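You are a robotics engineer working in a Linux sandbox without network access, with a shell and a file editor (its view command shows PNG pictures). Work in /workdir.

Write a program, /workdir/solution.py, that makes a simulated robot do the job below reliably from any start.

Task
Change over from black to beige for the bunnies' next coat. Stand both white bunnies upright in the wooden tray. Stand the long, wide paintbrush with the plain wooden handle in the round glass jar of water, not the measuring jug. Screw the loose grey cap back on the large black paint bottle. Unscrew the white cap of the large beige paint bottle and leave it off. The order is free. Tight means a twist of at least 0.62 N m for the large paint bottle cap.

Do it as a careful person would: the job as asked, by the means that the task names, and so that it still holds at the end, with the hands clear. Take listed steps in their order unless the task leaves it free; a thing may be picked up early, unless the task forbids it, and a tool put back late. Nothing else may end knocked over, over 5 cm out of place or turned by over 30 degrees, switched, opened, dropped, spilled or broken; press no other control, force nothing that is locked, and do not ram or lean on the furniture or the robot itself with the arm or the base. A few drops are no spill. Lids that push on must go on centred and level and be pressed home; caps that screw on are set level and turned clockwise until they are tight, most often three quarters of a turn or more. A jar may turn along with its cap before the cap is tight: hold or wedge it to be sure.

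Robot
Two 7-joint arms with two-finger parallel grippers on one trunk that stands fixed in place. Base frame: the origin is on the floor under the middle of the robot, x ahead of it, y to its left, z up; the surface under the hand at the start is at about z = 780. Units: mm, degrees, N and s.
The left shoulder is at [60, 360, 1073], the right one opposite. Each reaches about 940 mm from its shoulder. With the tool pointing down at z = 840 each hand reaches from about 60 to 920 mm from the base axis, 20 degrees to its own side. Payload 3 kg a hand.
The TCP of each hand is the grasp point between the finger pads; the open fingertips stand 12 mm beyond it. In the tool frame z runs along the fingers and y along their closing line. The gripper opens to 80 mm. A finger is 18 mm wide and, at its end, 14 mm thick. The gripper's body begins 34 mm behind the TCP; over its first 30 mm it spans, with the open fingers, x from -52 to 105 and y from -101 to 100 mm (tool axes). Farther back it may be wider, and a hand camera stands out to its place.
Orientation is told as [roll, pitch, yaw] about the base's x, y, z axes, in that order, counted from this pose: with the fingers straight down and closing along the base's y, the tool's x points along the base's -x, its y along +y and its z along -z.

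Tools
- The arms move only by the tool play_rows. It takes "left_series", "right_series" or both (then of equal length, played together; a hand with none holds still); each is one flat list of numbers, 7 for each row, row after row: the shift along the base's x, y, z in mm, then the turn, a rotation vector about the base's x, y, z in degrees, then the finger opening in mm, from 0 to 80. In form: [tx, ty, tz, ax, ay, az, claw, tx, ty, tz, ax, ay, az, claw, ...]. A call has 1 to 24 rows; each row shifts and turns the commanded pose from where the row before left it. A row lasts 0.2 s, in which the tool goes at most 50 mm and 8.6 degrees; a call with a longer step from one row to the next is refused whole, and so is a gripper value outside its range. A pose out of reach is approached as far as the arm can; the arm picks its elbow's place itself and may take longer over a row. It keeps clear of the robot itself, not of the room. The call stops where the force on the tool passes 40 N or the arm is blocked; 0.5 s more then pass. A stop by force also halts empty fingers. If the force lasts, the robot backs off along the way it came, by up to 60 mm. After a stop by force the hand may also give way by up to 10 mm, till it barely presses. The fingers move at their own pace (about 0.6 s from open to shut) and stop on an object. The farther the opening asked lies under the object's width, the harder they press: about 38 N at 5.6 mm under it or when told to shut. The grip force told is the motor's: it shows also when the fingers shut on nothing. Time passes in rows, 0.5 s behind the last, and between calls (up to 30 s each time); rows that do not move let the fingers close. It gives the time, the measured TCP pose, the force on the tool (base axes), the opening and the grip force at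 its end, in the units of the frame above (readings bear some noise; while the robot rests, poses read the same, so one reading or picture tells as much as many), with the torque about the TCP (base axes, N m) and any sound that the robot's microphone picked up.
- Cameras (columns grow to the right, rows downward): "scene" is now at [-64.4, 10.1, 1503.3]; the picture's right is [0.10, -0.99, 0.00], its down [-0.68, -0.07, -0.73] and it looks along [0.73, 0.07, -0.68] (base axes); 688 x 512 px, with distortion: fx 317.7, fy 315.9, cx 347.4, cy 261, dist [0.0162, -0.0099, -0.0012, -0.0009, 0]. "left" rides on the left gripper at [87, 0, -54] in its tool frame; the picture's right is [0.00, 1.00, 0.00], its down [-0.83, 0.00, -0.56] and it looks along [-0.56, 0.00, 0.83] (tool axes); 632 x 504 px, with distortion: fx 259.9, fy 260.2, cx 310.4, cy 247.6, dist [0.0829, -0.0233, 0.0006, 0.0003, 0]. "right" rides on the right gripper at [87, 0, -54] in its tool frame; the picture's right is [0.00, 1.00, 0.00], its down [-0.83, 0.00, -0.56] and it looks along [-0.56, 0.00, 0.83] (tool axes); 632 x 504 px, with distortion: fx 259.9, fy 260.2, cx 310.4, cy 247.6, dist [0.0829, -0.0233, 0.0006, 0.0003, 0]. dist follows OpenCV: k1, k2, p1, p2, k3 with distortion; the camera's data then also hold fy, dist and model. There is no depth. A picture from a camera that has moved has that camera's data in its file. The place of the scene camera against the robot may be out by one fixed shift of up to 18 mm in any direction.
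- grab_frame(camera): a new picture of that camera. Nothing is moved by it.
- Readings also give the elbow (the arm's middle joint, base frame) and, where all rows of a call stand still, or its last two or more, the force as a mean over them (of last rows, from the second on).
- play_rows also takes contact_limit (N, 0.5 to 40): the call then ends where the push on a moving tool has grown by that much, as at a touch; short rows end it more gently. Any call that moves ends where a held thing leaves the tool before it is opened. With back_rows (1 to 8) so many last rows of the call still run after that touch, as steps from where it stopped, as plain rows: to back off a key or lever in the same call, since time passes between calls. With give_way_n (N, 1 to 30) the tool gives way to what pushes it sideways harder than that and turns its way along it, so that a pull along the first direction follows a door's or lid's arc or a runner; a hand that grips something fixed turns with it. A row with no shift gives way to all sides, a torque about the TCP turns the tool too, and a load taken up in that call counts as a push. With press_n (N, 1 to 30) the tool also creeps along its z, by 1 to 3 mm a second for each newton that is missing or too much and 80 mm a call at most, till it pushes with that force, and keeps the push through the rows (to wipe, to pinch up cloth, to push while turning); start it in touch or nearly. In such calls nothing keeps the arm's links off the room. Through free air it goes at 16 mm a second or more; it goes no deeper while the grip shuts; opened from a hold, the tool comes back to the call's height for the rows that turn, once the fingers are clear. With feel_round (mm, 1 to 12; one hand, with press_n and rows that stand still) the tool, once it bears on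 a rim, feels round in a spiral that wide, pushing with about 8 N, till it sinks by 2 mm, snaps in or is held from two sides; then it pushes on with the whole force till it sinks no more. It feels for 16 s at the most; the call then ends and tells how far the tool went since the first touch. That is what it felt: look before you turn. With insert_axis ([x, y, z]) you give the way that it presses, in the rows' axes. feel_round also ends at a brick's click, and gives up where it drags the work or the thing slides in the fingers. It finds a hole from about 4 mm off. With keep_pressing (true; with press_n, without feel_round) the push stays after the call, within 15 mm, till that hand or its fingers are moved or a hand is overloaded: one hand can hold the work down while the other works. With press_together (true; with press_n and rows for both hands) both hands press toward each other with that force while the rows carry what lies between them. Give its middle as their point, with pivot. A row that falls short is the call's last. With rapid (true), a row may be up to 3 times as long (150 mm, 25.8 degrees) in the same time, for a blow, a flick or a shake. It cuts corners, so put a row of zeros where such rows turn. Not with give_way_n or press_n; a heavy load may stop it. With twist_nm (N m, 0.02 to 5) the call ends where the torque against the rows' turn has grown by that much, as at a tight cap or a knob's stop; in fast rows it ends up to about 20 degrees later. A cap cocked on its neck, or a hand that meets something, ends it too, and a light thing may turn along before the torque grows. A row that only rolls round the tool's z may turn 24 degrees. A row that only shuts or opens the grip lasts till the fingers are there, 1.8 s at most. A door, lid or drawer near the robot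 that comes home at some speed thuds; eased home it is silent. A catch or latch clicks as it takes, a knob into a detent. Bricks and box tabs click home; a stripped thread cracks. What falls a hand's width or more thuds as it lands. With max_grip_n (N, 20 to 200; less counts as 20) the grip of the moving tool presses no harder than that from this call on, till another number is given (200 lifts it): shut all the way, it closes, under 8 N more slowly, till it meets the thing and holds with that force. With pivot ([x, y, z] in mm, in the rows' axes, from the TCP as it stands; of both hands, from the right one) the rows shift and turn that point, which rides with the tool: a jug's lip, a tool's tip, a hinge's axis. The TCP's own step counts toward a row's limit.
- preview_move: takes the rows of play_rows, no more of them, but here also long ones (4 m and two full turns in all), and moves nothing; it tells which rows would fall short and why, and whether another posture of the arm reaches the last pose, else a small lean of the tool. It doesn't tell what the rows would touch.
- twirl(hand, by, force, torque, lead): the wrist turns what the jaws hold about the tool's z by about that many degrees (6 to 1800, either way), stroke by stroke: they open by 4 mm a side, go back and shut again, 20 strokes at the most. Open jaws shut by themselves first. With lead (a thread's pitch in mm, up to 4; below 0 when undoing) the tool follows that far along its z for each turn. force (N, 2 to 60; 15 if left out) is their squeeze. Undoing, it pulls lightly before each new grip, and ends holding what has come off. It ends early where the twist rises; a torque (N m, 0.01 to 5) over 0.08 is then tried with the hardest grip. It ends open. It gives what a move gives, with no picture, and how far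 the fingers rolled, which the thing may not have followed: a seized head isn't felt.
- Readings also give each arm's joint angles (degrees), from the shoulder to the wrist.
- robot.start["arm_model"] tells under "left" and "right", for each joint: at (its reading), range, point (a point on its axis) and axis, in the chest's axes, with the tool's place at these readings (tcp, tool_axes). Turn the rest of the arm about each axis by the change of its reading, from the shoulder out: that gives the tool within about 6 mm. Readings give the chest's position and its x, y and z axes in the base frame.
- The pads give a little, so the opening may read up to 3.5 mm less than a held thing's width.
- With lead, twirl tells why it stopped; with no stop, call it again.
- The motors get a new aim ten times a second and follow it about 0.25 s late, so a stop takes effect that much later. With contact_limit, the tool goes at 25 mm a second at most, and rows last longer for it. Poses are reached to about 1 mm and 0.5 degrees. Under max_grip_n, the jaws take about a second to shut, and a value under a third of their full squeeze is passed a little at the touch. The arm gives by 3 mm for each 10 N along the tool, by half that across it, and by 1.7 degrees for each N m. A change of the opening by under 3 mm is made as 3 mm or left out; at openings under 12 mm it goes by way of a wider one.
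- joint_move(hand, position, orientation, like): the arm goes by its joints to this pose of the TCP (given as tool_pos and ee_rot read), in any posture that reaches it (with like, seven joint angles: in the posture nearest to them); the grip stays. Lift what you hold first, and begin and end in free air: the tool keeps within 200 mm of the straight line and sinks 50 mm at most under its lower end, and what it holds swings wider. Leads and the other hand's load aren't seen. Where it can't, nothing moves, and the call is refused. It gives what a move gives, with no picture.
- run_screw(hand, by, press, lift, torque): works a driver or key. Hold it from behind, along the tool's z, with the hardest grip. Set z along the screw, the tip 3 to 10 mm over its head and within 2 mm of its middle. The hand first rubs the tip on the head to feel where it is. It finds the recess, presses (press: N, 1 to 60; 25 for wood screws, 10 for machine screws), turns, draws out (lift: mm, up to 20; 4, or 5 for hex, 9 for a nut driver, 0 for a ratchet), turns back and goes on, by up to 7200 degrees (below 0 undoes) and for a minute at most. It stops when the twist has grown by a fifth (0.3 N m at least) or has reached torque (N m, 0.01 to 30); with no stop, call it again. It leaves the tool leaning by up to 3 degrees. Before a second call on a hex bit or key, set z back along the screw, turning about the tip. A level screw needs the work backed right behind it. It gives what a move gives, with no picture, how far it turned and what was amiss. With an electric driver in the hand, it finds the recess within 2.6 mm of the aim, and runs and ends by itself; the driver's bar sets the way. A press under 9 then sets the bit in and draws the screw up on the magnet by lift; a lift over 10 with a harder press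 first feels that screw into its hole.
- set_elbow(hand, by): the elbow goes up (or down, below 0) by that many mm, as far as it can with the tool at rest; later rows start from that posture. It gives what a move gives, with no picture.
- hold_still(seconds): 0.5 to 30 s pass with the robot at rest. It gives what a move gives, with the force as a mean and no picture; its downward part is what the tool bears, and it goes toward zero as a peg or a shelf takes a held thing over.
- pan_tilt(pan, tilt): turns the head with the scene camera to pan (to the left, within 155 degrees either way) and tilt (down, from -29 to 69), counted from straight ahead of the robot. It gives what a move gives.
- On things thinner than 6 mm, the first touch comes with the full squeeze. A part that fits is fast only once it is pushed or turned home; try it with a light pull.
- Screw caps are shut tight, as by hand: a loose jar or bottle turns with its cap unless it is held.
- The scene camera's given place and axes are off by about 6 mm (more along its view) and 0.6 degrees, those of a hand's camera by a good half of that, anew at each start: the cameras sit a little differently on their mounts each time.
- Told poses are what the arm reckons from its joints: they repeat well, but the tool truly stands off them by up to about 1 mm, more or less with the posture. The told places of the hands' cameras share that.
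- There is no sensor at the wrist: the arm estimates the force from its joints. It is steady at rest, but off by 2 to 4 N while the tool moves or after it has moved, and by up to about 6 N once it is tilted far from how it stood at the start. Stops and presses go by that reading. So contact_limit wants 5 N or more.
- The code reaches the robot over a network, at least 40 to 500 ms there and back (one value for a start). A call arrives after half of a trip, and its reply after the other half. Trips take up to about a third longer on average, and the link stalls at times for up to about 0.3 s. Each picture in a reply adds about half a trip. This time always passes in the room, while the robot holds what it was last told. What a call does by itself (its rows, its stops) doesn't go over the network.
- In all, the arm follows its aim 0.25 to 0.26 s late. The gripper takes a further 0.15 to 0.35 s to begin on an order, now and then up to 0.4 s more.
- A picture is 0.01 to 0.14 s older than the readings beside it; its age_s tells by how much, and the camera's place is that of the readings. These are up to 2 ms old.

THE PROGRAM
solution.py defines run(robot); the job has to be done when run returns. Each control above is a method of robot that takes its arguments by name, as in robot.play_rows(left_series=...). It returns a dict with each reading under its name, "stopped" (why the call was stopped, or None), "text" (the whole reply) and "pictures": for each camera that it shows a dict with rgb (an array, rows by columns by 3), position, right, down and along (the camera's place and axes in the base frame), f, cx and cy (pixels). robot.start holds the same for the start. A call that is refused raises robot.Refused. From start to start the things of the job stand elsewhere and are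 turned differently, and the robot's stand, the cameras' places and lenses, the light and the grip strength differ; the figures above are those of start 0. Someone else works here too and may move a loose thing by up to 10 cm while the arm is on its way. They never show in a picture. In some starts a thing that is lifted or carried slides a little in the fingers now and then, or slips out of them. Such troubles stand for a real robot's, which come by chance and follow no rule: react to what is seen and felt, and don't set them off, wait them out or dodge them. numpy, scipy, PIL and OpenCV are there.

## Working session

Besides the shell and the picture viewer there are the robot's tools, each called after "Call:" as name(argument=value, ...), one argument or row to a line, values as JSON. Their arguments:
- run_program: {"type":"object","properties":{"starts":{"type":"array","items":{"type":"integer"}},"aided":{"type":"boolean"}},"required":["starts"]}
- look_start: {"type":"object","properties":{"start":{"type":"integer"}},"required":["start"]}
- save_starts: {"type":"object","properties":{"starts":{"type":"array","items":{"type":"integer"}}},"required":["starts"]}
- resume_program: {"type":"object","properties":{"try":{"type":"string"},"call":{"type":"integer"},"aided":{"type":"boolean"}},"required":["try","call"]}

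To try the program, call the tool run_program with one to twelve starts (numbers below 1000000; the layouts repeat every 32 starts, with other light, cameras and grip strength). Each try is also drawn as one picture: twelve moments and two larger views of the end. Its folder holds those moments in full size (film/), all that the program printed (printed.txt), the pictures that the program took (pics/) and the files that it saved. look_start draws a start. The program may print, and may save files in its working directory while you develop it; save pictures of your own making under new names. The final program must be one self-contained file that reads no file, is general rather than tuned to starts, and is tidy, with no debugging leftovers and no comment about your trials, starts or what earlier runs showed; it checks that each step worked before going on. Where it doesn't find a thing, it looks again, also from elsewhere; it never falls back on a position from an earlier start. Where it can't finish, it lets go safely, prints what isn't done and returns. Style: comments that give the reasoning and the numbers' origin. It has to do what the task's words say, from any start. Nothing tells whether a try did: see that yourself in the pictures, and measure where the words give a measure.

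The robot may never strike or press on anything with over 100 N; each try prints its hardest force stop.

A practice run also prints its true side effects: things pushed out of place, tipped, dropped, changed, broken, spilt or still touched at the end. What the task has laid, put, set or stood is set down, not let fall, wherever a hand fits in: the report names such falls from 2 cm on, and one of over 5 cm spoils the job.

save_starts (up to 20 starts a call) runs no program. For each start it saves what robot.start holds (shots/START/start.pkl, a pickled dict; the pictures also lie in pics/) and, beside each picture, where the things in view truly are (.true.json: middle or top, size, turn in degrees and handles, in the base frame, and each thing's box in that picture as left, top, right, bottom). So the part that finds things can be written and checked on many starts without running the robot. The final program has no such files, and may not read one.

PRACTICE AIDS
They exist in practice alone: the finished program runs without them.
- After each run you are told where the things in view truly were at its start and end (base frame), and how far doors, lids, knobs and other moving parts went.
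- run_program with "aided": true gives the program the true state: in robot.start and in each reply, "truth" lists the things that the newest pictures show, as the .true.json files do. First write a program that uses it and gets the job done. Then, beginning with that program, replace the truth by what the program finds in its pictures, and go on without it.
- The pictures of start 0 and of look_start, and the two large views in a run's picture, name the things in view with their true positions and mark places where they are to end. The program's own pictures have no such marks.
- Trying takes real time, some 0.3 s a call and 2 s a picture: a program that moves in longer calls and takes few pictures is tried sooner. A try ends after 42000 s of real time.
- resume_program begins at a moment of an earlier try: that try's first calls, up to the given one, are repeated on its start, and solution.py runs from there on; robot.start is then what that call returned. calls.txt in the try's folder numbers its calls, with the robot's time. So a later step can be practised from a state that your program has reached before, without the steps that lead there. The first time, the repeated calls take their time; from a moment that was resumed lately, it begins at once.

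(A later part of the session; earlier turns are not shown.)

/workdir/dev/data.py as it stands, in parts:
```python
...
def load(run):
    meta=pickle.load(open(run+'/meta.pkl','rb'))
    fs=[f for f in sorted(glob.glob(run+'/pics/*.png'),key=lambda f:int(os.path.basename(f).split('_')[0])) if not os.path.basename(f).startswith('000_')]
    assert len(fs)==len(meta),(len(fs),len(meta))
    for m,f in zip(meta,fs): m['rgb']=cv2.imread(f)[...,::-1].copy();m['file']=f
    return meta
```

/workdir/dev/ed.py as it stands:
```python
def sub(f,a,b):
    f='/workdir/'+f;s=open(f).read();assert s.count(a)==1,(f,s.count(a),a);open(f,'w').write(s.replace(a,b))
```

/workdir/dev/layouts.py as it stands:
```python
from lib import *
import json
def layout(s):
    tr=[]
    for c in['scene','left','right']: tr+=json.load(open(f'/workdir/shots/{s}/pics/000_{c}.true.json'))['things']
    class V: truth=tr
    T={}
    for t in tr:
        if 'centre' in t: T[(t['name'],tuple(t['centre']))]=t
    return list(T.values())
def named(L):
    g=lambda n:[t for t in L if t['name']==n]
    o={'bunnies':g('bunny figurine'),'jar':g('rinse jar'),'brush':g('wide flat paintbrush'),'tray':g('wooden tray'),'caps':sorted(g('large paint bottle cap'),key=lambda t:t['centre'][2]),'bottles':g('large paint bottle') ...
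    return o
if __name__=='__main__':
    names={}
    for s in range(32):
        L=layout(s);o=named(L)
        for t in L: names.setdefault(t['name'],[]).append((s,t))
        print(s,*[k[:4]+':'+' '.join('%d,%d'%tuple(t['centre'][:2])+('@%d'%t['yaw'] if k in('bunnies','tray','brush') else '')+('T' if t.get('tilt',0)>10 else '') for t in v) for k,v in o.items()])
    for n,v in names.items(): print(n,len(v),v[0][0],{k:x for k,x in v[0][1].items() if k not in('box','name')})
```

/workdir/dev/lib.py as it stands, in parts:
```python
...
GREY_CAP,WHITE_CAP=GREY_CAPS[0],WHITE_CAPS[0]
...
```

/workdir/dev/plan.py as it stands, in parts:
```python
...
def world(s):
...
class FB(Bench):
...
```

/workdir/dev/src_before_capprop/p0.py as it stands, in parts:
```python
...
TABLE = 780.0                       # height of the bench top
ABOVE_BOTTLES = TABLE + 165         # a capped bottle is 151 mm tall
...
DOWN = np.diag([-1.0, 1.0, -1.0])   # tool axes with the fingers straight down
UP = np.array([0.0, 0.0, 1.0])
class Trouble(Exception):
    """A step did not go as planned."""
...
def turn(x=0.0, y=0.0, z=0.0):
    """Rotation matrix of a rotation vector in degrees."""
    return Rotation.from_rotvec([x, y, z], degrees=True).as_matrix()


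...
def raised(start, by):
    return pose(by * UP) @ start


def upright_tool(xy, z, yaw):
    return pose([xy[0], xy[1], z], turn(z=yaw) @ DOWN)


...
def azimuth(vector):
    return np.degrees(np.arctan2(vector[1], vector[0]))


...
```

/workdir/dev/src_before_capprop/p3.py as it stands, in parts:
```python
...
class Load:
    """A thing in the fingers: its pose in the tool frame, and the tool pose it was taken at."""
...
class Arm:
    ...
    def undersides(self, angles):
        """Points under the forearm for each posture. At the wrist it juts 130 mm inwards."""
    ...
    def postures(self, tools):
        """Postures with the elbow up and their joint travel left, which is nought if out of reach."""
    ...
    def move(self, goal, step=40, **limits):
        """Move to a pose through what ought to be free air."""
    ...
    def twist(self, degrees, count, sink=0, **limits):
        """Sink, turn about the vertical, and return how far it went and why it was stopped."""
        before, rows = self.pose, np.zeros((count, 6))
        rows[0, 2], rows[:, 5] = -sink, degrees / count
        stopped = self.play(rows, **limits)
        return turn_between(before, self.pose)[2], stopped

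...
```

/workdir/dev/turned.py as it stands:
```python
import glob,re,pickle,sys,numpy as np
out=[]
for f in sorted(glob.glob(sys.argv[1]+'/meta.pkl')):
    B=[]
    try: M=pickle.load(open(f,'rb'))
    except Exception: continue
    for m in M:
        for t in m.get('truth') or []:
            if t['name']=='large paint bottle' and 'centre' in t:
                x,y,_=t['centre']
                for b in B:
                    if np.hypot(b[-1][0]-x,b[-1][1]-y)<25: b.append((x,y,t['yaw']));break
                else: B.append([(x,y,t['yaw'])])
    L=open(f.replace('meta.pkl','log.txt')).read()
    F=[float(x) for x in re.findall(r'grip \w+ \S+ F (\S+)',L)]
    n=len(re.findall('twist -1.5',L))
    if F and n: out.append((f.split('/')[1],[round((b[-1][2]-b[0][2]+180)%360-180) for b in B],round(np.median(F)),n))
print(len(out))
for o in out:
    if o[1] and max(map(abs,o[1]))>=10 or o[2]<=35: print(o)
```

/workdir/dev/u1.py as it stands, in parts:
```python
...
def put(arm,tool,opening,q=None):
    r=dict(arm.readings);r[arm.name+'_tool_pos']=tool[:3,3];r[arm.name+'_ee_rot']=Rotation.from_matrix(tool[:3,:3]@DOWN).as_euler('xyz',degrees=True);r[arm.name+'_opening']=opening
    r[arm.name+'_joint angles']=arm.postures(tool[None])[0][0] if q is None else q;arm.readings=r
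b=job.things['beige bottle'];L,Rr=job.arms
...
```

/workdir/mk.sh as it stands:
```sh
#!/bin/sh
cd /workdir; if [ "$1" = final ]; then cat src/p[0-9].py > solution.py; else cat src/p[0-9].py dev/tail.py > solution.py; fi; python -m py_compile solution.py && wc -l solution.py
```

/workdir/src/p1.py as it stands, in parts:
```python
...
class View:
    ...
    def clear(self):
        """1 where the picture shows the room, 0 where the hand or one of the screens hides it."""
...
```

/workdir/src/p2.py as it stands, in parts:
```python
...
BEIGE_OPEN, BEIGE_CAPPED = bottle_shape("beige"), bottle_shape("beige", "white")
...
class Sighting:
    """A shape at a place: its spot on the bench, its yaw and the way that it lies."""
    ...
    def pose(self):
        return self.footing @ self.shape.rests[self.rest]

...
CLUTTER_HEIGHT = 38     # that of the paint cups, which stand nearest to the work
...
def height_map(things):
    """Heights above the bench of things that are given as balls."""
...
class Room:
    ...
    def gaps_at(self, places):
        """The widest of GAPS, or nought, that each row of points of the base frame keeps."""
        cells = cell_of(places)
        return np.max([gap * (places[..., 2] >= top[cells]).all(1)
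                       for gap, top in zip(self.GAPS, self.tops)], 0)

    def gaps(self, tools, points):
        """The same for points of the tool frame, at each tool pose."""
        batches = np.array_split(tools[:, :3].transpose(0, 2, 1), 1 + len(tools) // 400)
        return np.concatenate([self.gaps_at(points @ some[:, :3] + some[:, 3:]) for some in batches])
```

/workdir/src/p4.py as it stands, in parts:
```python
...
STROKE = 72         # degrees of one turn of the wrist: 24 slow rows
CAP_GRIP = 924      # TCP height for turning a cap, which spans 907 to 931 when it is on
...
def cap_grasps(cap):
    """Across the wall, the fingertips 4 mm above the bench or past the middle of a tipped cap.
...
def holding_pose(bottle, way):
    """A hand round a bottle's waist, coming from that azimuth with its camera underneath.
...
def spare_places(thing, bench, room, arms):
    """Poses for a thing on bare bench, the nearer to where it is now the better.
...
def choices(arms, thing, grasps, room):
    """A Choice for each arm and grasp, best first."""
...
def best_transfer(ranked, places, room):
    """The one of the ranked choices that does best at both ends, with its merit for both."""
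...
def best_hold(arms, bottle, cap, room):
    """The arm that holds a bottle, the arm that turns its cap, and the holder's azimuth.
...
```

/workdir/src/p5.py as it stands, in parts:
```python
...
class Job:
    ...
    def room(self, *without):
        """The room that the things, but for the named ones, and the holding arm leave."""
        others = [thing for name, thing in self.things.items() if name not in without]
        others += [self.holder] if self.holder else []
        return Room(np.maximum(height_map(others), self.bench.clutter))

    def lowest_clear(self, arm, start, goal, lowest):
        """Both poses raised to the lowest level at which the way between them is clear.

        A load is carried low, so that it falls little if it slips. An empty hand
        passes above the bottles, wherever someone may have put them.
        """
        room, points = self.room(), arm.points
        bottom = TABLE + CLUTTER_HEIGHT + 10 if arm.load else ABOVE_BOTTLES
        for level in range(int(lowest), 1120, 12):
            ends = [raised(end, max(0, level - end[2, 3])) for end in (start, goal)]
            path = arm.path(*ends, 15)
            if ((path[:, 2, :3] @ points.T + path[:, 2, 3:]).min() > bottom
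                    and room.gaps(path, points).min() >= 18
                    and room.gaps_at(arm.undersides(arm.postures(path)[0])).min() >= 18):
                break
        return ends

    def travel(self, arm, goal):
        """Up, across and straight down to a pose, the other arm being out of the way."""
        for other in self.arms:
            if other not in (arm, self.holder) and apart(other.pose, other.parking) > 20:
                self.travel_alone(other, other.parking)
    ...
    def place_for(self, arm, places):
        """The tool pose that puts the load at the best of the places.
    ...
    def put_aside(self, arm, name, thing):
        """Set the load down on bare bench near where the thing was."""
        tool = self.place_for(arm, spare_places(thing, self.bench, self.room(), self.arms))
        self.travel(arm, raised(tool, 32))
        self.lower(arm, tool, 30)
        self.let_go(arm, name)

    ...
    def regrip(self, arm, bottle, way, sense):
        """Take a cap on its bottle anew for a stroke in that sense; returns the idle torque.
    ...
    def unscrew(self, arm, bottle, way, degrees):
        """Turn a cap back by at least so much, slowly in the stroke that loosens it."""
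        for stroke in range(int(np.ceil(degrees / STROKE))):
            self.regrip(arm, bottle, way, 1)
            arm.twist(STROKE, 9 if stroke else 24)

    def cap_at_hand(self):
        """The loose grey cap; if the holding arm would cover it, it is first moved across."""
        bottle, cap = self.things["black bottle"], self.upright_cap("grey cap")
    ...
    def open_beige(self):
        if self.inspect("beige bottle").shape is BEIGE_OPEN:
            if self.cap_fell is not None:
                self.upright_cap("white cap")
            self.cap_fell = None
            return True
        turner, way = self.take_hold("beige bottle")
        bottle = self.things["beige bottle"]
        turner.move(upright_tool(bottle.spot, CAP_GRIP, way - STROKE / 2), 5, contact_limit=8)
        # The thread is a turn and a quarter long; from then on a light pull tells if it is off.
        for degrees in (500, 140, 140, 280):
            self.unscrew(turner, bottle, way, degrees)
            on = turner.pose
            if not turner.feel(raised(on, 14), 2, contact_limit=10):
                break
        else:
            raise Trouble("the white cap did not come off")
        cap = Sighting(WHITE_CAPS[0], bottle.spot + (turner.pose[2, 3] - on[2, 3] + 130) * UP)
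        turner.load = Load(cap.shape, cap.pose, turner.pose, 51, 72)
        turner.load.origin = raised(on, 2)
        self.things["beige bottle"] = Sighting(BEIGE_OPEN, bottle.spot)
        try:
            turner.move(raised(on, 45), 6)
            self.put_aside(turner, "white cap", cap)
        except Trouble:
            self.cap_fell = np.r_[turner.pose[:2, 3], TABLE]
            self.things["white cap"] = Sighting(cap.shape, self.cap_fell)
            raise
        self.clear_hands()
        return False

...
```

```bash
cd /workdir && cp -r src dev/src_v1 && cat > dev/u2.py <<'E'
from plan import *
def put(arm,tool,opening,q=None):
    r=dict(arm.readings);r[arm.name+'_tool_pos']=tool[:3,3];r[arm.name+'_ee_rot']=Rotation.from_matrix(tool[:3,:3]@DOWN).as_euler('xyz',degrees=True);r[arm.name+'_opening']=opening
    r[arm.name+'_joint angles']=arm.postures(tool[None])[0][0] if q is None else q;arm.readings=r
for s in range(int(sys.argv[1]),int(sys.argv[2])):
    arms,W,C=world(s);k=W['black'].spot-[577,-98,0];B=FB(k);B.front=k[0]+220;B.clutter=height_map([C])
    job=Job(arms[0].robot);job.bench=B;job.things=W;W.pop('b0');W.pop('b1',0);out=[]
    for n in('black','beige'):
        job.holder=None;b=W[n]
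        h,t,way=best_hold(job.arms,b,W['cap'] if n=='black' else None,job.room(n));put(h,holding_pose(b,way),47);job.holder=h;t.load=None
        lv=lambda goal:int(job.lowest_clear(t,t.pose,goal,830)[1][2,3])
        put(t,t.parking,80);a=lv(upright_tool(b.spot,1000,way-36));put(t,upright_tool(b.spot,1000,way-36),80);c=lv(upright_tool(b.spot,1000,way+36))
        out.append(f'{n} {way:6} look {a} {c}')
        if n=='black':
            above=[(pose(b.spot+220*UP,turn(z=y)),0) for y in range(0,360,30)];R=job.room('cap')
            ch=best_transfer(choices([t],W['cap'],cap_grasps(W['cap']),R),above,R);cap=W.pop('cap')
            t.load=Load(cap.shape,ch.tool@np.linalg.inv(ch.grasp.pose),ch.tool,51,72);put(t,raised(ch.tool,25),51)
            held=np.linalg.inv(t.load.pose);tool=pose(b.spot+130*UP,turn(z=way-azimuth(held[:3,1])+90))@held
            out.append('carry %d'%lv(raised(tool,32)));t.load=None
            r=[]
            for e in(-36,30): put(t,upright_tool(b.spot,CAP_GRIP+55,way+e),80);r.append(lv(t.parking))
            out.append(f'park {r}')
        else:
            r=[]
            for e in(39,0):
                put(t,upright_tool(b.spot,CAP_GRIP+14,way+e),51);cap=Sighting(WHITE_CAP,b.spot+144*UP);W[n]=Sighting(BEIGE_OPEN,b.spot)
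                t.load=Load(cap.shape,cap.pose,t.pose,51,72);put(t,raised(t.pose,31),51)
                tool=job.place_for(t,spare_places(cap,B,job.room(),job.arms));r.append(lv(raised(tool,32)))
            out.append(f'carry {r}')
    print(s,' | '.join(out),flush=True)
E
cd dev && (python3 u2.py 0 16 > /tmp/a.txt & python3 u2.py 16 32 > /tmp/b.txt; wait; cat /tmp/a.txt /tmp/b.txt)
```

```text
0 black   75.0 look 1000 1000 | carry 1010 | park [1060, 1060] | beige  -82.5 look 1000 1000 | carry [998, 998]
1 black   75.0 look 1000 1000 | carry 998 | park [1060, 1060] | beige  -75.0 look 1000 1000 | carry [998, 998]
2 black   75.0 look 1000 1000 | carry 998 | park [1060, 1060] | beige   82.5 look 1118 1118 | carry [998, 998]
3 black   75.0 look 1000 1000 | carry 1010 | park [1060, 1060] | beige   82.5 look 1000 1000 | carry [998, 998]
4 black   75.0 look 1000 1000 | carry 1010 | park [1060, 1060] | beige   82.5 look 1000 1000 | carry [998, 998]
5 black   75.0 look 1000 1000 | carry 998 | park [1060, 1060] | beige   67.5 look 1000 1000 | carry [998, 998]
6 black   75.0 look 1000 1000 | carry 1010 | park [1060, 1060] | beige  -82.5 look 1000 1000 | carry [998, 998]
7 black   67.5 look 1000 1000 | carry 998 | park [1060, 1060] | beige   82.5 look 1000 1000 | carry [998, 998]
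8 black   75.0 look 1000 1000 | carry 998 | park [1060, 1060] | beige  -45.0 look 1000 1118 | carry [1118, 1118]
9 black   75.0 look 1000 1000 | carry 998 | park [1060, 1060] | beige   82.5 look 1000 1000 | carry [998, 998]
10 black   75.0 look 1000 1000 | carry 998 | park [1060, 1060] | beige  -82.5 look 1000 1000 | carry [998, 998]
11 black   75.0 look 1000 1000 | carry 998 | park [1060, 1060] | beige   82.5 look 1000 1000 | carry [998, 998]
12 black   75.0 look 1000 1000 | carry 998 | park [1060, 1060] | beige   75.0 look 1000 1000 | carry [998, 998]
13 black   67.5 look 1000 1000 | carry 998 | park [1060, 1060] | beige   82.5 look 1000 1000 | carry [998, 998]
14 black   75.0 look 1000 1000 | carry 1010 | park [1060, 1060] | beige  -82.5 look 1000 1000 | carry [998, 998]
15 black   75.0 look 1000 1000 | carry 998 | park [1060, 1060] | beige  -90.0 look 1000 1000 | carry [998, 998]
16 black   75.0 look 1000 1000 | carry 998 | park [1060, 1060] | beige  -82.5 look 1000 1000 | carry [998, 998]
17 black   75.0 look 1000 1000 | carry 1010 | park [1060, 1060] | beige   82.5 look 1000 1000 | carry [998, 998]
18 black   75.0 look 1000 1000 | carry 998 | park [1060, 1060] | beige  -75.0 look 1000 1000 | carry [998, 998]
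19 black   75.0 look 1000 1000 | carry 998 | park [1060, 1060] | beige   82.5 look 1000 1000 | carry [998, 998]
20 black   75.0 look 1000 1000 | carry 998 | park [1060, 1060] | beige   82.5 look 1000 1000 | carry [998, 998]
21 black   67.5 look 1000 1000 | carry 998 | park [1060, 1060] | beige -112.5 look 1000 1000 | carry [998, 998]
22 black   75.0 look 1000 1000 | carry 998 | park [1060, 1060] | beige  -82.5 look 1000 1000 | carry [998, 998]
23 black   75.0 look 1000 1000 | carry 998 | park [1060, 1060] | beige   82.5 look 1000 1000 | carry [998, 998]
24 black   75.0 look 1000 1000 | carry 998 | park [1060, 1060] | beige  -82.5 look 1000 1000 | carry [998, 998]
25 black   75.0 look 1000 1000 | carry 998 | park [1060, 1060] | beige   82.5 look 1000 1000 | carry [998, 998]
26 black   75.0 look 1000 1000 | carry 998 | park [1060, 1060] | beige  -60.0 look 1000 1118 | carry [1118, 998]
27 black   75.0 look 1000 1000 | carry 998 | park [1060, 1060] | beige  -82.5 look 1000 1000 | carry [998, 998]
28 black   75.0 look 1000 1000 | carry 998 | park [1060, 1060] | beige  -82.5 look 1000 1000 | carry [998, 998]
29 black   75.0 look 1000 1000 | carry 998 | park [1060, 1060] | beige   82.5 look 1000 1000 | carry [998, 998]
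30 black   60.0 look 1000 1000 | carry 998 | park [1060, 1060] | beige   82.5 look 1000 1000 | carry [998, 998]
31 black   75.0 look 1000 1000 | carry 998 | park [1060, 1060] | beige  -82.5 look 1000 1000 | carry [998, 998]
```

```bash
cd /workdir && python3 - <<'E'
import sys;sys.path.insert(0,'dev')
from ed import sub
sub('src/p5.py','''        """Both poses raised to the lowest level at which the way between them is clear.

        A load is carried low, so that it falls little if it slips. An empty hand
        passes above the bottles, wherever someone may have put them.
        """
        room, points = self.room(), arm.points
        bottom = TABLE + CLUTTER_HEIGHT + 10 if arm.load else ABOVE_BOTTLES
        for level in range(int(lowest), 1120, 12):
            ends = [raised(end, max(0, level - end[2, 3])) for end in (start, goal)]
            path = arm.path(*ends, 15)
            if ((path[:, 2, :3] @ points.T + path[:, 2, 3:]).min() > bottom
                    and room.gaps(path, points).min() >= 18
                    and room.gaps_at(arm.undersides(arm.postures(path)[0])).min() >= 18):
                break
        return ends
''','''        """Both poses raised to the lowest level at which the way between them is clear.

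        A load is carried low, so that it falls little if it slips. An empty hand
        passes above the bottles, wherever someone may have put them. The map knows
        no room under the holder's forearm, so next to that no level may seem clear;
        the hand then rises only as far as that gains room.
        """
        room, points, tried = self.room(), arm.points, []
        bottom = TABLE + CLUTTER_HEIGHT + 10 if arm.load else ABOVE_BOTTLES
        for level in range(int(lowest), 1120, 12):
            ends = [raised(end, max(0, level - end[2, 3])) for end in (start, goal)]
            path, lack = arm.path(*ends, 15), np.inf
            if (path[:, 2, :3] @ points.T + path[:, 2, 3:]).min() > bottom:
                forearm = arm.undersides(arm.postures(path)[0])
                lack = np.maximum(0, 18 - np.r_[room.gaps(path, points), room.gaps_at(forearm)]).sum()
            tried.append((lack, ends))
            if not lack:
                break
        return min(tried, key=lambda one: one[0])[1]
''')
sub('src/p5.py','''            self.regrip(arm, bottle, way, 1)
            arm.twist(STROKE, 9 if stroke else 24)
''','''            self.regrip(arm, bottle, way, 1)
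            arm.twist(STROKE, 9 if stroke else 24)
            if arm.readings[f"{self.holder.name}_opening"] < 43:
                raise Trouble("the bottle has worked out of the hand that held it")
''')
sub('src/p5.py','''        # The thread is a turn and a quarter long; from then on a light pull tells if it is off.
        for degrees in (500, 140, 140, 280):
            self.unscrew(turner, bottle, way, degrees)
            on = turner.pose
''','''        # The thread is a turn and a quarter long; from then on a light pull tells if it is off.
        # A cap that has been off may lie cocked on the neck and would jam, so it is pulled first.
        for degrees in (500, 140, 140, 280) if self.cap_fell is None else (0, 140, 360, 280):
            if degrees:
                self.unscrew(turner, bottle, way, degrees)
            else:
                self.regrip(turner, bottle, way, 1)
            on = turner.pose
''')
sub('src/p5.py','''            turner.move(raised(on, 45), 6)
            self.put_aside(turner, "white cap", cap)
        except Trouble:
''','''            turner.move(upright_tool(bottle.spot, CAP_GRIP + 45, way), 6)
            self.put_aside(turner, "white cap", cap)
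        except Trouble:
            if turner.load:     # the bench is a safer place for it than the neck
                with suppress(Trouble):
                    self.put_aside(turner, "white cap", cap)
''')
E
cd dev && (python3 u2.py 0 16 > /tmp/a.txt & python3 u2.py 16 32 > /tmp/b.txt; wait; cat /tmp/a.txt /tmp/b.txt | grep -E "^(0|2|8|26) ")
```

```text
0 black   75.0 look 1000 1000 | carry 1010 | park [1060, 1060] | beige  -82.5 look 1000 1000 | carry [998, 998]
2 black   75.0 look 1000 1000 | carry 998 | park [1060, 1060] | beige   82.5 look 1000 1000 | carry [998, 998]
8 black   75.0 look 1000 1000 | carry 998 | park [1060, 1060] | beige  -45.0 look 1000 1000 | carry [974, 974]
26 black   75.0 look 1000 1000 | carry 998 | park [1060, 1060] | beige  -60.0 look 1000 1000 | carry [998, 998]
```

```bash
cd /workdir && python3 dev/turned.py 'runs/0[34]*' ; cat dev/inject_cap.py | head -30; cat > dev/inject_back.py <<'E'


# dev: make the white cap go back onto its bottle once (odd starts: fail only once)
_aside=Job.put_aside;_fails=[0]
def _pa(self,arm,name,thing):
    if name=='white cap' and _fails[0]<2:
        _fails[0]+=1;raise Trouble('INJECTED')
    return _aside(self,arm,name,thing)
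Job.put_aside=_pa
Job.stand_bunnies=Job.close_black=Job.stand_brush=lambda self:True
E
./mk.sh; cat dev/inject_back.py >> solution.py
```

```text
51
('031_start168', [-3, 0], 35, 10)
('031_start174', [1, 10], 40, 11)
('031_start192', [0, 8], 33, 7)
('031_start200', [-11, 0], 39, 15)
('036_start171', [-12, 3], 42, 11)
('036_start172', [-17, 2], 47, 19)
('041_start302', [0, 9], 33, 7)
('041_start304', [-10, -1], 39, 13)
('041_start305', [-21, -1], 36, 19)
('041_start307', [-1, 6], 33, 13)
('043_start311', [0, 3], 33, 7)
('044_start317', [0, 10], 44, 6)
('044_start318', [-16, 1], 45, 19)
('044_start319', [-4, 1], 33, 7)
('044_start320', [-17, 7], 36, 19)
('045_start316', [-11, 0], 44, 13)
('047_start328', [2, 8, 73], 45, 7)

_MAXT,_MAXS=8,2500
_real=_run
def _run(robot):
    if not any(t['name']=='rinse jar' and round(t['centre'][0]) in (279,400,566) for t in robot.start['truth']): return _real(robot)
    job=Job(robot);job.survey()
    def tip(name,angle):
        th=job.things[name];room=job.room(name)
        up=Sighting(KINDS[name][0],th.spot)
        places=[(f@Cap.tipped(a),c) for f,c in spare_places(up,job.bench,room,job.arms) for a in([90] if angle==90 else [165,155])]
        b=best_transfer(choices(job.arms,th,[Grasp(np.linalg.inv(Cap.tipped(90))@pose([-5,0,29],turn(y=l)@f),72,51,0) for f in FACINGS for l in(-54,-48,-42,-36)] if th.rest else [Grasp(pose([0,0,16+abs(l)/15],turn(y=l)@f),72,51,0) for f in FACINGS for l in(-54,-48,48,54)],room),places,room);arm=b.arm
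        if arm is None: return _log('NO TIP',name,angle)
        arm.grip(72);job.travel(arm,b.tool@BACK);arm.move(b.tool,5,contact_limit=8);w=arm.grip(0);job.things.pop(name)
        arm.load=Load(th.shape,b.tool@np.linalg.inv(b.grasp.pose),arm.pose,w,72);arm.move(raised(arm.pose,25),6)
        tool=job.place_for(arm,places);job.travel(arm,raised(tool,32));job.lower(arm,tool,30);job.let_go(arm,name)
        t=job.things[name];job.things[name]=Sighting(KINDS[name][t.rest],t.spot,t.yaw,t.rest)
    def look(name):
        t=job.things[name];arm=min(job.arms,key=lambda a:np.linalg.norm(a.shoulder-t.spot))
        f=job.find(name,job.close_views(t,arm),t.spot);_log('LOOK',name,t.rest,*map(_s,f[:3]))
        job.survey()
        job.things[name]=f[0] if f and f[0].rest==t.rest and f[0].gap(t)<40 else t
    job.open_beige();job.cap_fell=job.things['beige bottle'].spot
    for name in('white cap','grey cap'):
        try:
            job.leads.setdefault(name,[])
            if name=='white cap': look(name)
            tip(name,90);look(name);tip(name,180);look(name)
            job.upright_cap(name)
        except Trouble as e:
            print(name,e);job.survey()
1906 solution.py
```

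Call:
run_program(
  starts=[328,314,322,327],
  aided=true,
)

```text
start 328: the program ran to its end; ended at 477 s after 218 calls; force stops 0; side effects: none; picture: runs/048_start328/film.png
truly, at the start (base frame, mm): bunny figurine middle [572.0, 118.0, 810.0], turned -178.0 degrees; wooden tray top [384.0, 193.0, 785.0], turned 68.0 degrees; bunny figurine middle [600.0, 54.0, 810.0], turned 11.0 degrees; wide flat paintbrush middle [585.0, -306.0, 785.0], turned 82.0 degrees; rinse jar middle [409.0, -366.0, 828.0], turned 109.0 degrees; large paint bottle middle [627.0, -98.0, 851.0], turned -112.0 degrees; large paint bottle middle [332.0, -181.0, 851.0], turned -104.0 degrees; paint cup middle [675.0, -320.0, 798.0], turned -90.0 degrees; large paint bottle cap middle [332.0, -181.0, 919.0], turned -104.0 degrees; fine paintbrush middle [803.0, -579.0, 862.0], turned 153.0 degrees; lower palette sheet middle [677.0, 90.0, 780.0], its own corners [[555.0, 226.0, 783.0], [568.0, -39.0, 781.0], [792.0, -41.0, 780.0], [785.0, 240.0, 786.0]], 100% lying open; paint cup middle [695.0, -245.0, 798.0], turned -90.0 degrees; upper palette sheet middle [681.0, 83.0, 781.0], its own corners [[554.0, 220.0, 783.0], [585.0, -63.0, 787.0], [799.0, -54.0, 786.0], [784.0, 238.0, 787.0]], 100% lying open; small paint bottle cap middle [860.0, -365.0, 865.0], turned -76.0 degrees; large paint bottle cap middle [470.0, -200.0, 792.0], turned -90.0 degrees; small paint bottle cap middle [868.0, -433.0, 865.0], turned -91.0 degrees
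truly, at the end (base frame, mm): bunny figurine middle [572.0, 118.0, 810.0], turned -178.0 degrees; wooden tray top [384.0, 193.0, 785.0], turned 68.0 degrees; bunny figurine middle [600.0, 54.0, 810.0], turned 11.0 degrees; wide flat paintbrush middle [585.0, -306.0, 785.0], turned 82.0 degrees; rinse jar middle [409.0, -366.0, 828.0], turned 109.0 degrees; large paint bottle middle [627.0, -98.0, 851.0], turned -112.0 degrees; large paint bottle middle [332.0, -181.0, 851.0], turned -104.0 degrees; banding wheel plate middle [650.0, 445.0, 820.0], turned to 0.0 degrees (shut 0.0, open 360.0); banding wheel middle [650.0, 445.0, 797.0], turned -90.0 degrees; cleaning rag middle [633.0, -637.0, 781.0], its own corners [[541.0, -558.0, 781.0], [553.0, -725.0, 781.0], [720.0, -714.0, 783.0], [708.0, -547.0, 781.0]], 100% lying open; large paint bottle cap middle [470.0, -200.0, 792.0], turned -90.0 degrees; craft dryer middle [680.0, 644.0, 809.0], turned -135.0 degrees; wooden tray middle [384.0, 193.0, 791.0], turned 68.0 degrees; paint cup middle [675.0, -320.0, 798.0], turned -90.0 degrees; fine paintbrush middle [803.0, -579.0, 862.0], turned 153.0 degrees
truly, parts that move: banding wheel plate turns from 0 (shut) to 360 (open) degrees: 0 at the start, 0 to 0 on the way, 0 at the end; craft dryer switch slides from 0 (shut) to 12 (open) mm: 0 at the start, 0 to 0 on the way, 0 at the end
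While taking the white cap off the beige bottle: INJECTED.
All done.
time 477 cpu 79 pictures 37

start 314: the program ran to its end; ended at 451 s after 198 calls; force stops 0; side effects: none; picture: runs/048_start314/film.png
truly, at the start (base frame, mm): bunny figurine middle [707.0, 236.0, 810.0], turned 48.0 degrees; wooden tray top [345.0, 307.0, 785.0], turned 75.0 degrees; bunny figurine middle [644.0, 95.0, 810.0], turned 99.0 degrees; wide flat paintbrush middle [535.0, -206.0, 785.0], turned 82.0 degrees; rinse jar middle [369.0, -355.0, 828.0], turned -34.0 degrees; large paint bottle middle [577.0, 2.0, 851.0], turned -112.0 degrees; large paint bottle middle [258.0, -121.0, 851.0], turned -123.0 degrees; fine paintbrush middle [753.0, -479.0, 862.0], turned 153.0 degrees; paint cup middle [625.0, -220.0, 798.0], turned -90.0 degrees; medium flat paintbrush middle [789.0, -466.0, 875.0], turned 23.0 degrees; upper palette sheet middle [631.0, 183.0, 781.0], its own corners [[504.0, 320.0, 783.0], [535.0, 37.0, 787.0], [749.0, 46.0, 785.0], [734.0, 338.0, 787.0]], 100% lying open; small paint bottle cap middle [810.0, -265.0, 865.0], turned -76.0 degrees; lower palette sheet middle [627.0, 190.0, 780.0], its own corners [[505.0, 326.0, 783.0], [518.0, 61.0, 781.0], [742.0, 59.0, 780.0], [735.0, 340.0, 786.0]], 100% lying open; small paint bottle cap middle [818.0, -333.0, 865.0], turned -91.0 degrees; small paint bottle cap middle [810.0, -401.0, 865.0], turned -106.0 degrees; small flat paintbrush middle [772.0, -499.0, 866.0], turned -98.0 degrees
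truly, at the end (base frame, mm): bunny figurine middle [707.0, 236.0, 810.0], turned 48.0 degrees; wooden tray top [345.0, 307.0, 785.0], turned 75.0 degrees; bunny figurine middle [644.0, 95.0, 810.0], turned 99.0 degrees; wide flat paintbrush middle [535.0, -206.0, 785.0], turned 82.0 degrees; rinse jar middle [369.0, -355.0, 828.0], turned -34.0 degrees; large paint bottle middle [577.0, 2.0, 851.0], turned -112.0 degrees; large paint bottle middle [259.0, -121.0, 851.0], turned -123.0 degrees; banding wheel plate middle [600.0, 545.0, 820.0], turned to 0.0 degrees (shut 0.0, open 360.0); cleaning rag middle [583.0, -537.0, 781.0], its own corners [[491.0, -458.0, 781.0], [503.0, -625.0, 781.0], [670.0, -614.0, 783.0], [658.0, -447.0, 781.0]], 100% lying open; wooden tray middle [345.0, 307.0, 791.0], turned 75.0 degrees; banding wheel middle [600.0, 545.0, 797.0], turned -90.0 degrees; fine paintbrush middle [753.0, -479.0, 862.0], turned 153.0 degrees; small flat paintbrush middle [772.0, -499.0, 866.0], turned -98.0 degrees; medium flat paintbrush middle [789.0, -466.0, 875.0], turned 23.0 degrees; craft dryer middle [630.0, 744.0, 809.0], turned -135.0 degrees; sponge middle [740.0, -585.0, 796.0]
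truly, parts that move: banding wheel plate turns from 0 (shut) to 360 (open) degrees: 0 at the start, 0 to 0 on the way, 0 at the end
While taking the white cap off the beige bottle: INJECTED.
All done.
time 451 cpu 82 pictures 34

start 322: the program ran to its end; ended at 487 s after 193 calls; force stops 0; side effects: none; picture: runs/048_start322/film.png
truly, at the start (base frame, mm): bunny figurine middle [568.0, 249.0, 810.0], turned -151.0 degrees; wooden tray top [385.0, 612.0, 785.0], turned -83.0 degrees; bunny figurine middle [621.0, 352.0, 810.0], turned 143.0 degrees; wide flat paintbrush middle [535.0, -156.0, 785.0], turned 82.0 degrees; rinse jar middle [430.0, -345.0, 828.0], turned 29.0 degrees; large paint bottle middle [577.0, 52.0, 851.0], turned -113.0 degrees; large paint bottle middle [459.0, 253.0, 851.0], turned 132.0 degrees; large paint bottle cap middle [459.0, 253.0, 919.0], turned 132.0 degrees; paint cup middle [663.0, -18.0, 798.0], turned -90.0 degrees; paint cup middle [645.0, -95.0, 798.0], turned -90.0 degrees; paint cup middle [625.0, -170.0, 798.0], turned -90.0 degrees; small paint bottle cap middle [810.0, -215.0, 865.0], turned -76.0 degrees; large paint bottle cap middle [420.0, -50.0, 792.0], turned -90.0 degrees; lower palette sheet middle [627.0, 241.0, 780.0], its own corners [[505.0, 376.0, 783.0], [519.0, 111.0, 781.0], [743.0, 110.0, 780.0], [734.0, 390.0, 787.0]], 100% lying open; upper palette sheet middle [631.0, 234.0, 781.0], its own corners [[504.0, 370.0, 783.0], [536.0, 87.0, 787.0], [749.0, 97.0, 785.0], [733.0, 389.0, 787.0]], 100% lying open; small paint bottle middle [810.0, -215.0, 823.0], turned -76.0 degrees
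truly, at the end (base frame, mm): bunny figurine middle [568.0, 249.0, 810.0], turned -151.0 degrees; wooden tray top [385.0, 612.0, 785.0], turned -83.0 degrees; bunny figurine middle [621.0, 352.0, 810.0], turned 143.0 degrees; wide flat paintbrush middle [535.0, -156.0, 785.0], turned 82.0 degrees; rinse jar middle [430.0, -345.0, 828.0], turned 29.0 degrees; large paint bottle middle [577.0, 52.0, 851.0], turned -113.0 degrees; large paint bottle middle [460.0, 253.0, 851.0], turned 134.0 degrees; wooden tray middle [385.0, 612.0, 791.0], turned -83.0 degrees; banding wheel plate middle [600.0, 595.0, 820.0], turned to 0.0 degrees (shut 0.0, open 360.0); cleaning rag middle [583.0, -487.0, 781.0], its own corners [[491.0, -408.0, 781.0], [503.0, -575.0, 781.0], [670.0, -564.0, 783.0], [658.0, -398.0, 781.0]], 100% lying open; banding wheel middle [600.0, 595.0, 797.0], turned -90.0 degrees; fine paintbrush middle [753.0, -429.0, 862.0], turned 153.0 degrees; small flat paintbrush middle [772.0, -449.0, 866.0], turned -98.0 degrees; sponge middle [740.0, -535.0, 796.0]; medium flat paintbrush middle [789.0, -416.0, 875.0], turned 23.0 degrees; lower palette sheet middle [627.0, 241.0, 780.0], its own corners [[505.0, 376.0, 783.0], [519.0, 111.0, 781.0], [743.0, 110.0, 780.0], [734.0, 390.0, 787.0]], 100% lying open
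truly, parts that move: banding wheel plate turns from 0 (shut) to 360 (open) degrees: 0 at the start, 0 to 0 on the way, 0 at the end
While taking the white cap off the beige bottle: INJECTED.
All done.
time 487 cpu 75 pictures 34

start 327: the program ran to its end; ended at 482 s after 179 calls; force stops 0; side effects: none; picture: runs/048_start327/film.png
truly, at the start (base frame, mm): bunny figurine middle [612.0, 322.0, 810.0], turned -88.0 degrees; wooden tray top [430.0, 326.0, 785.0], turned 84.0 degrees; bunny figurine middle [712.0, 242.0, 810.0], turned 126.0 degrees; wide flat paintbrush middle [585.0, -156.0, 785.0], turned 82.0 degrees; rinse jar middle [329.0, -145.0, 828.0], turned -171.0 degrees; large paint bottle middle [627.0, 52.0, 851.0], turned -112.0 degrees; large paint bottle middle [508.0, 96.0, 851.0], turned 62.0 degrees; large paint bottle cap middle [508.0, 96.0, 919.0], turned 62.0 degrees; small paint bottle cap middle [860.0, -215.0, 865.0], turned -76.0 degrees; small paint bottle cap middle [868.0, -283.0, 865.0], turned -91.0 degrees; paint cup middle [675.0, -170.0, 798.0], turned -90.0 degrees; fine paintbrush middle [803.0, -429.0, 862.0], turned 153.0 degrees; small paint bottle cap middle [860.0, -351.0, 865.0], turned -106.0 degrees; medium flat paintbrush middle [839.0, -416.0, 875.0], turned 23.0 degrees; wooden tray middle [430.0, 326.0, 791.0], turned 84.0 degrees; paint cup middle [695.0, -95.0, 798.0], turned -90.0 degrees
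truly, at the end (base frame, mm): bunny figurine middle [612.0, 322.0, 810.0], turned -88.0 degrees; wooden tray top [430.0, 326.0, 785.0], turned 84.0 degrees; bunny figurine middle [712.0, 242.0, 810.0], turned 126.0 degrees; wide flat paintbrush middle [585.0, -156.0, 785.0], turned 82.0 degrees; rinse jar middle [329.0, -145.0, 828.0], turned -171.0 degrees; large paint bottle middle [627.0, 52.0, 851.0], turned -112.0 degrees; large paint bottle middle [508.0, 97.0, 851.0], turned 60.0 degrees; wooden tray middle [430.0, 326.0, 791.0], turned 84.0 degrees; banding wheel plate middle [650.0, 595.0, 820.0], turned to 0.0 degrees (shut 0.0, open 360.0); cleaning rag middle [633.0, -487.0, 781.0], its own corners [[541.0, -408.0, 781.0], [553.0, -575.0, 781.0], [720.0, -564.0, 783.0], [708.0, -397.0, 781.0]], 100% lying open; banding wheel middle [650.0, 595.0, 797.0], turned -90.0 degrees; fine paintbrush middle [803.0, -429.0, 862.0], turned 153.0 degrees
truly, parts that move: banding wheel plate turns from 0 (shut) to 360 (open) degrees: 0 at the start, 0 to 0 on the way, 0 at the end
While taking the white cap off the beige bottle: INJECTED.
All done.
time 482 cpu 73 pictures 34
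```

```bash
cd /workdir && for s in 328 314 322 327; do echo == $s; grep -E "TROUBLE|held|lowered|SLID|TRUE large paint bottle [0-9].*tilt [2-9]" runs/048_start$s/log.txt | sed 's/ q .*//' | cut -c1-130; done; ./mk.sh final && diff <(cat dev/final_v1.py) solution.py; python3 -m pyflakes solution.py 2>&1 | head -3; awk 'length>105' solution.py | wc -l; grep -n -E "open\(|pickle|_log|truth" solution.py | head
```

```text
== 328
 113.5 held BEIGE_CAPPED(331 -182 780 y0 r0 c0.86 e0.82) err -0.2 -0.2 -52.5
 193.5 TROUBLE INJECTED
 193.5 TROUBLE INJECTED
 372.8 held BEIGE_CAPPED(332 -182 780 y0 r0 c0.88 e0.73) err 0.0 -0.8 -45.0
 403.6 lowered 0.3 0.7 -0.1
== 314
 119.4 held BEIGE_CAPPED(259 -121 780 y0 r0 c0.72 e0.88) err 0.8 0.2 -60.0
 201.3 TROUBLE INJECTED
 201.3 TROUBLE INJECTED
 335.4 held BEIGE_CAPPED(260 -121 780 y0 r0 c0.69 e0.75) err 0.8 -0.2 -60.0
 371.4 lowered 0.5 0.7 0.0
== 322
 126.9 held BEIGE_CAPPED(459 253 780 y0 r0 c0.56 e0.86) err 0.2 0.2 82.5
 213.3 TROUBLE INJECTED
 213.3 TROUBLE INJECTED
 370.2 held BEIGE_CAPPED(459 254 780 y0 r0 c0.53 e0.80) err 0.0 0.8 82.5
 408.7 lowered 0.3 -0.4 0.2
== 327
 112.7 held BEIGE_CAPPED(508 96 780 y0 r0 c0.93 e0.87) err 0.2 0.5 82.5
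 206.6 TROUBLE INJECTED
 206.6 TROUBLE INJECTED
 360.6 held BEIGE_CAPPED(508 98 780 y0 r0 c0.88 e0.81) err 0.2 1.0 82.5
 396.3 lowered 0.5 0.1 0.0
1829 solution.py
1386c1386,1388
<         passes above the bottles, wherever someone may have put them.
---
>         passes above the bottles, wherever someone may have put them. The map knows
>         no room under the holder's forearm, so next to that no level may seem clear;
>         the hand then rises only as far as that gains room.
1388c1390
<         room, points = self.room(), arm.points
---
>         room, points, tried = self.room(), arm.points, []
1392,1395c1394,1399
<             path = arm.path(*ends, 15)
<             if ((path[:, 2, :3] @ points.T + path[:, 2, 3:]).min() > bottom
<                     and room.gaps(path, points).min() >= 18
<                     and room.gaps_at(arm.undersides(arm.postures(path)[0])).min() >= 18):
---
>             path, lack = arm.path(*ends, 15), np.inf
>             if (path[:, 2, :3] @ points.T + path[:, 2, 3:]).min() > bottom:
>                 forearm = arm.undersides(arm.postures(path)[0])
>                 lack = np.maximum(0, 18 - np.r_[room.gaps(path, points), room.gaps_at(forearm)]).sum()
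>             tried.append((lack, ends))
>             if not lack:
1397c1401
<         return ends
---
>         return min(tried, key=lambda one: one[0])[1]
1673a1678,1679
>             if arm.readings[f"{self.holder.name}_opening"] < 43:
>                 raise Trouble("the bottle has worked out of the hand that held it")
1724,1725c1730,1735
<         for degrees in (500, 140, 140, 280):
<             self.unscrew(turner, bottle, way, degrees)
---
>         # A cap that has been off may lie cocked on the neck and would jam, so it is pulled first.
>         for degrees in (500, 140, 140, 280) if self.cap_fell is None else (0, 140, 360, 280):
>             if degrees:
>                 self.unscrew(turner, bottle, way, degrees)
>             else:
>                 self.regrip(turner, bottle, way, 1)
1736c1746
<             turner.move(raised(on, 45), 6)
---
>             turner.move(upright_tool(bottle.spot, CAP_GRIP + 45, way), 6)
1738a1749,1751
>             if turner.load:     # the bench is a safer place for it than the neck
>                 with suppress(Trouble):
>                     self.put_aside(turner, "white cap", cap)
python3.13: No module named pyflakes
0
```

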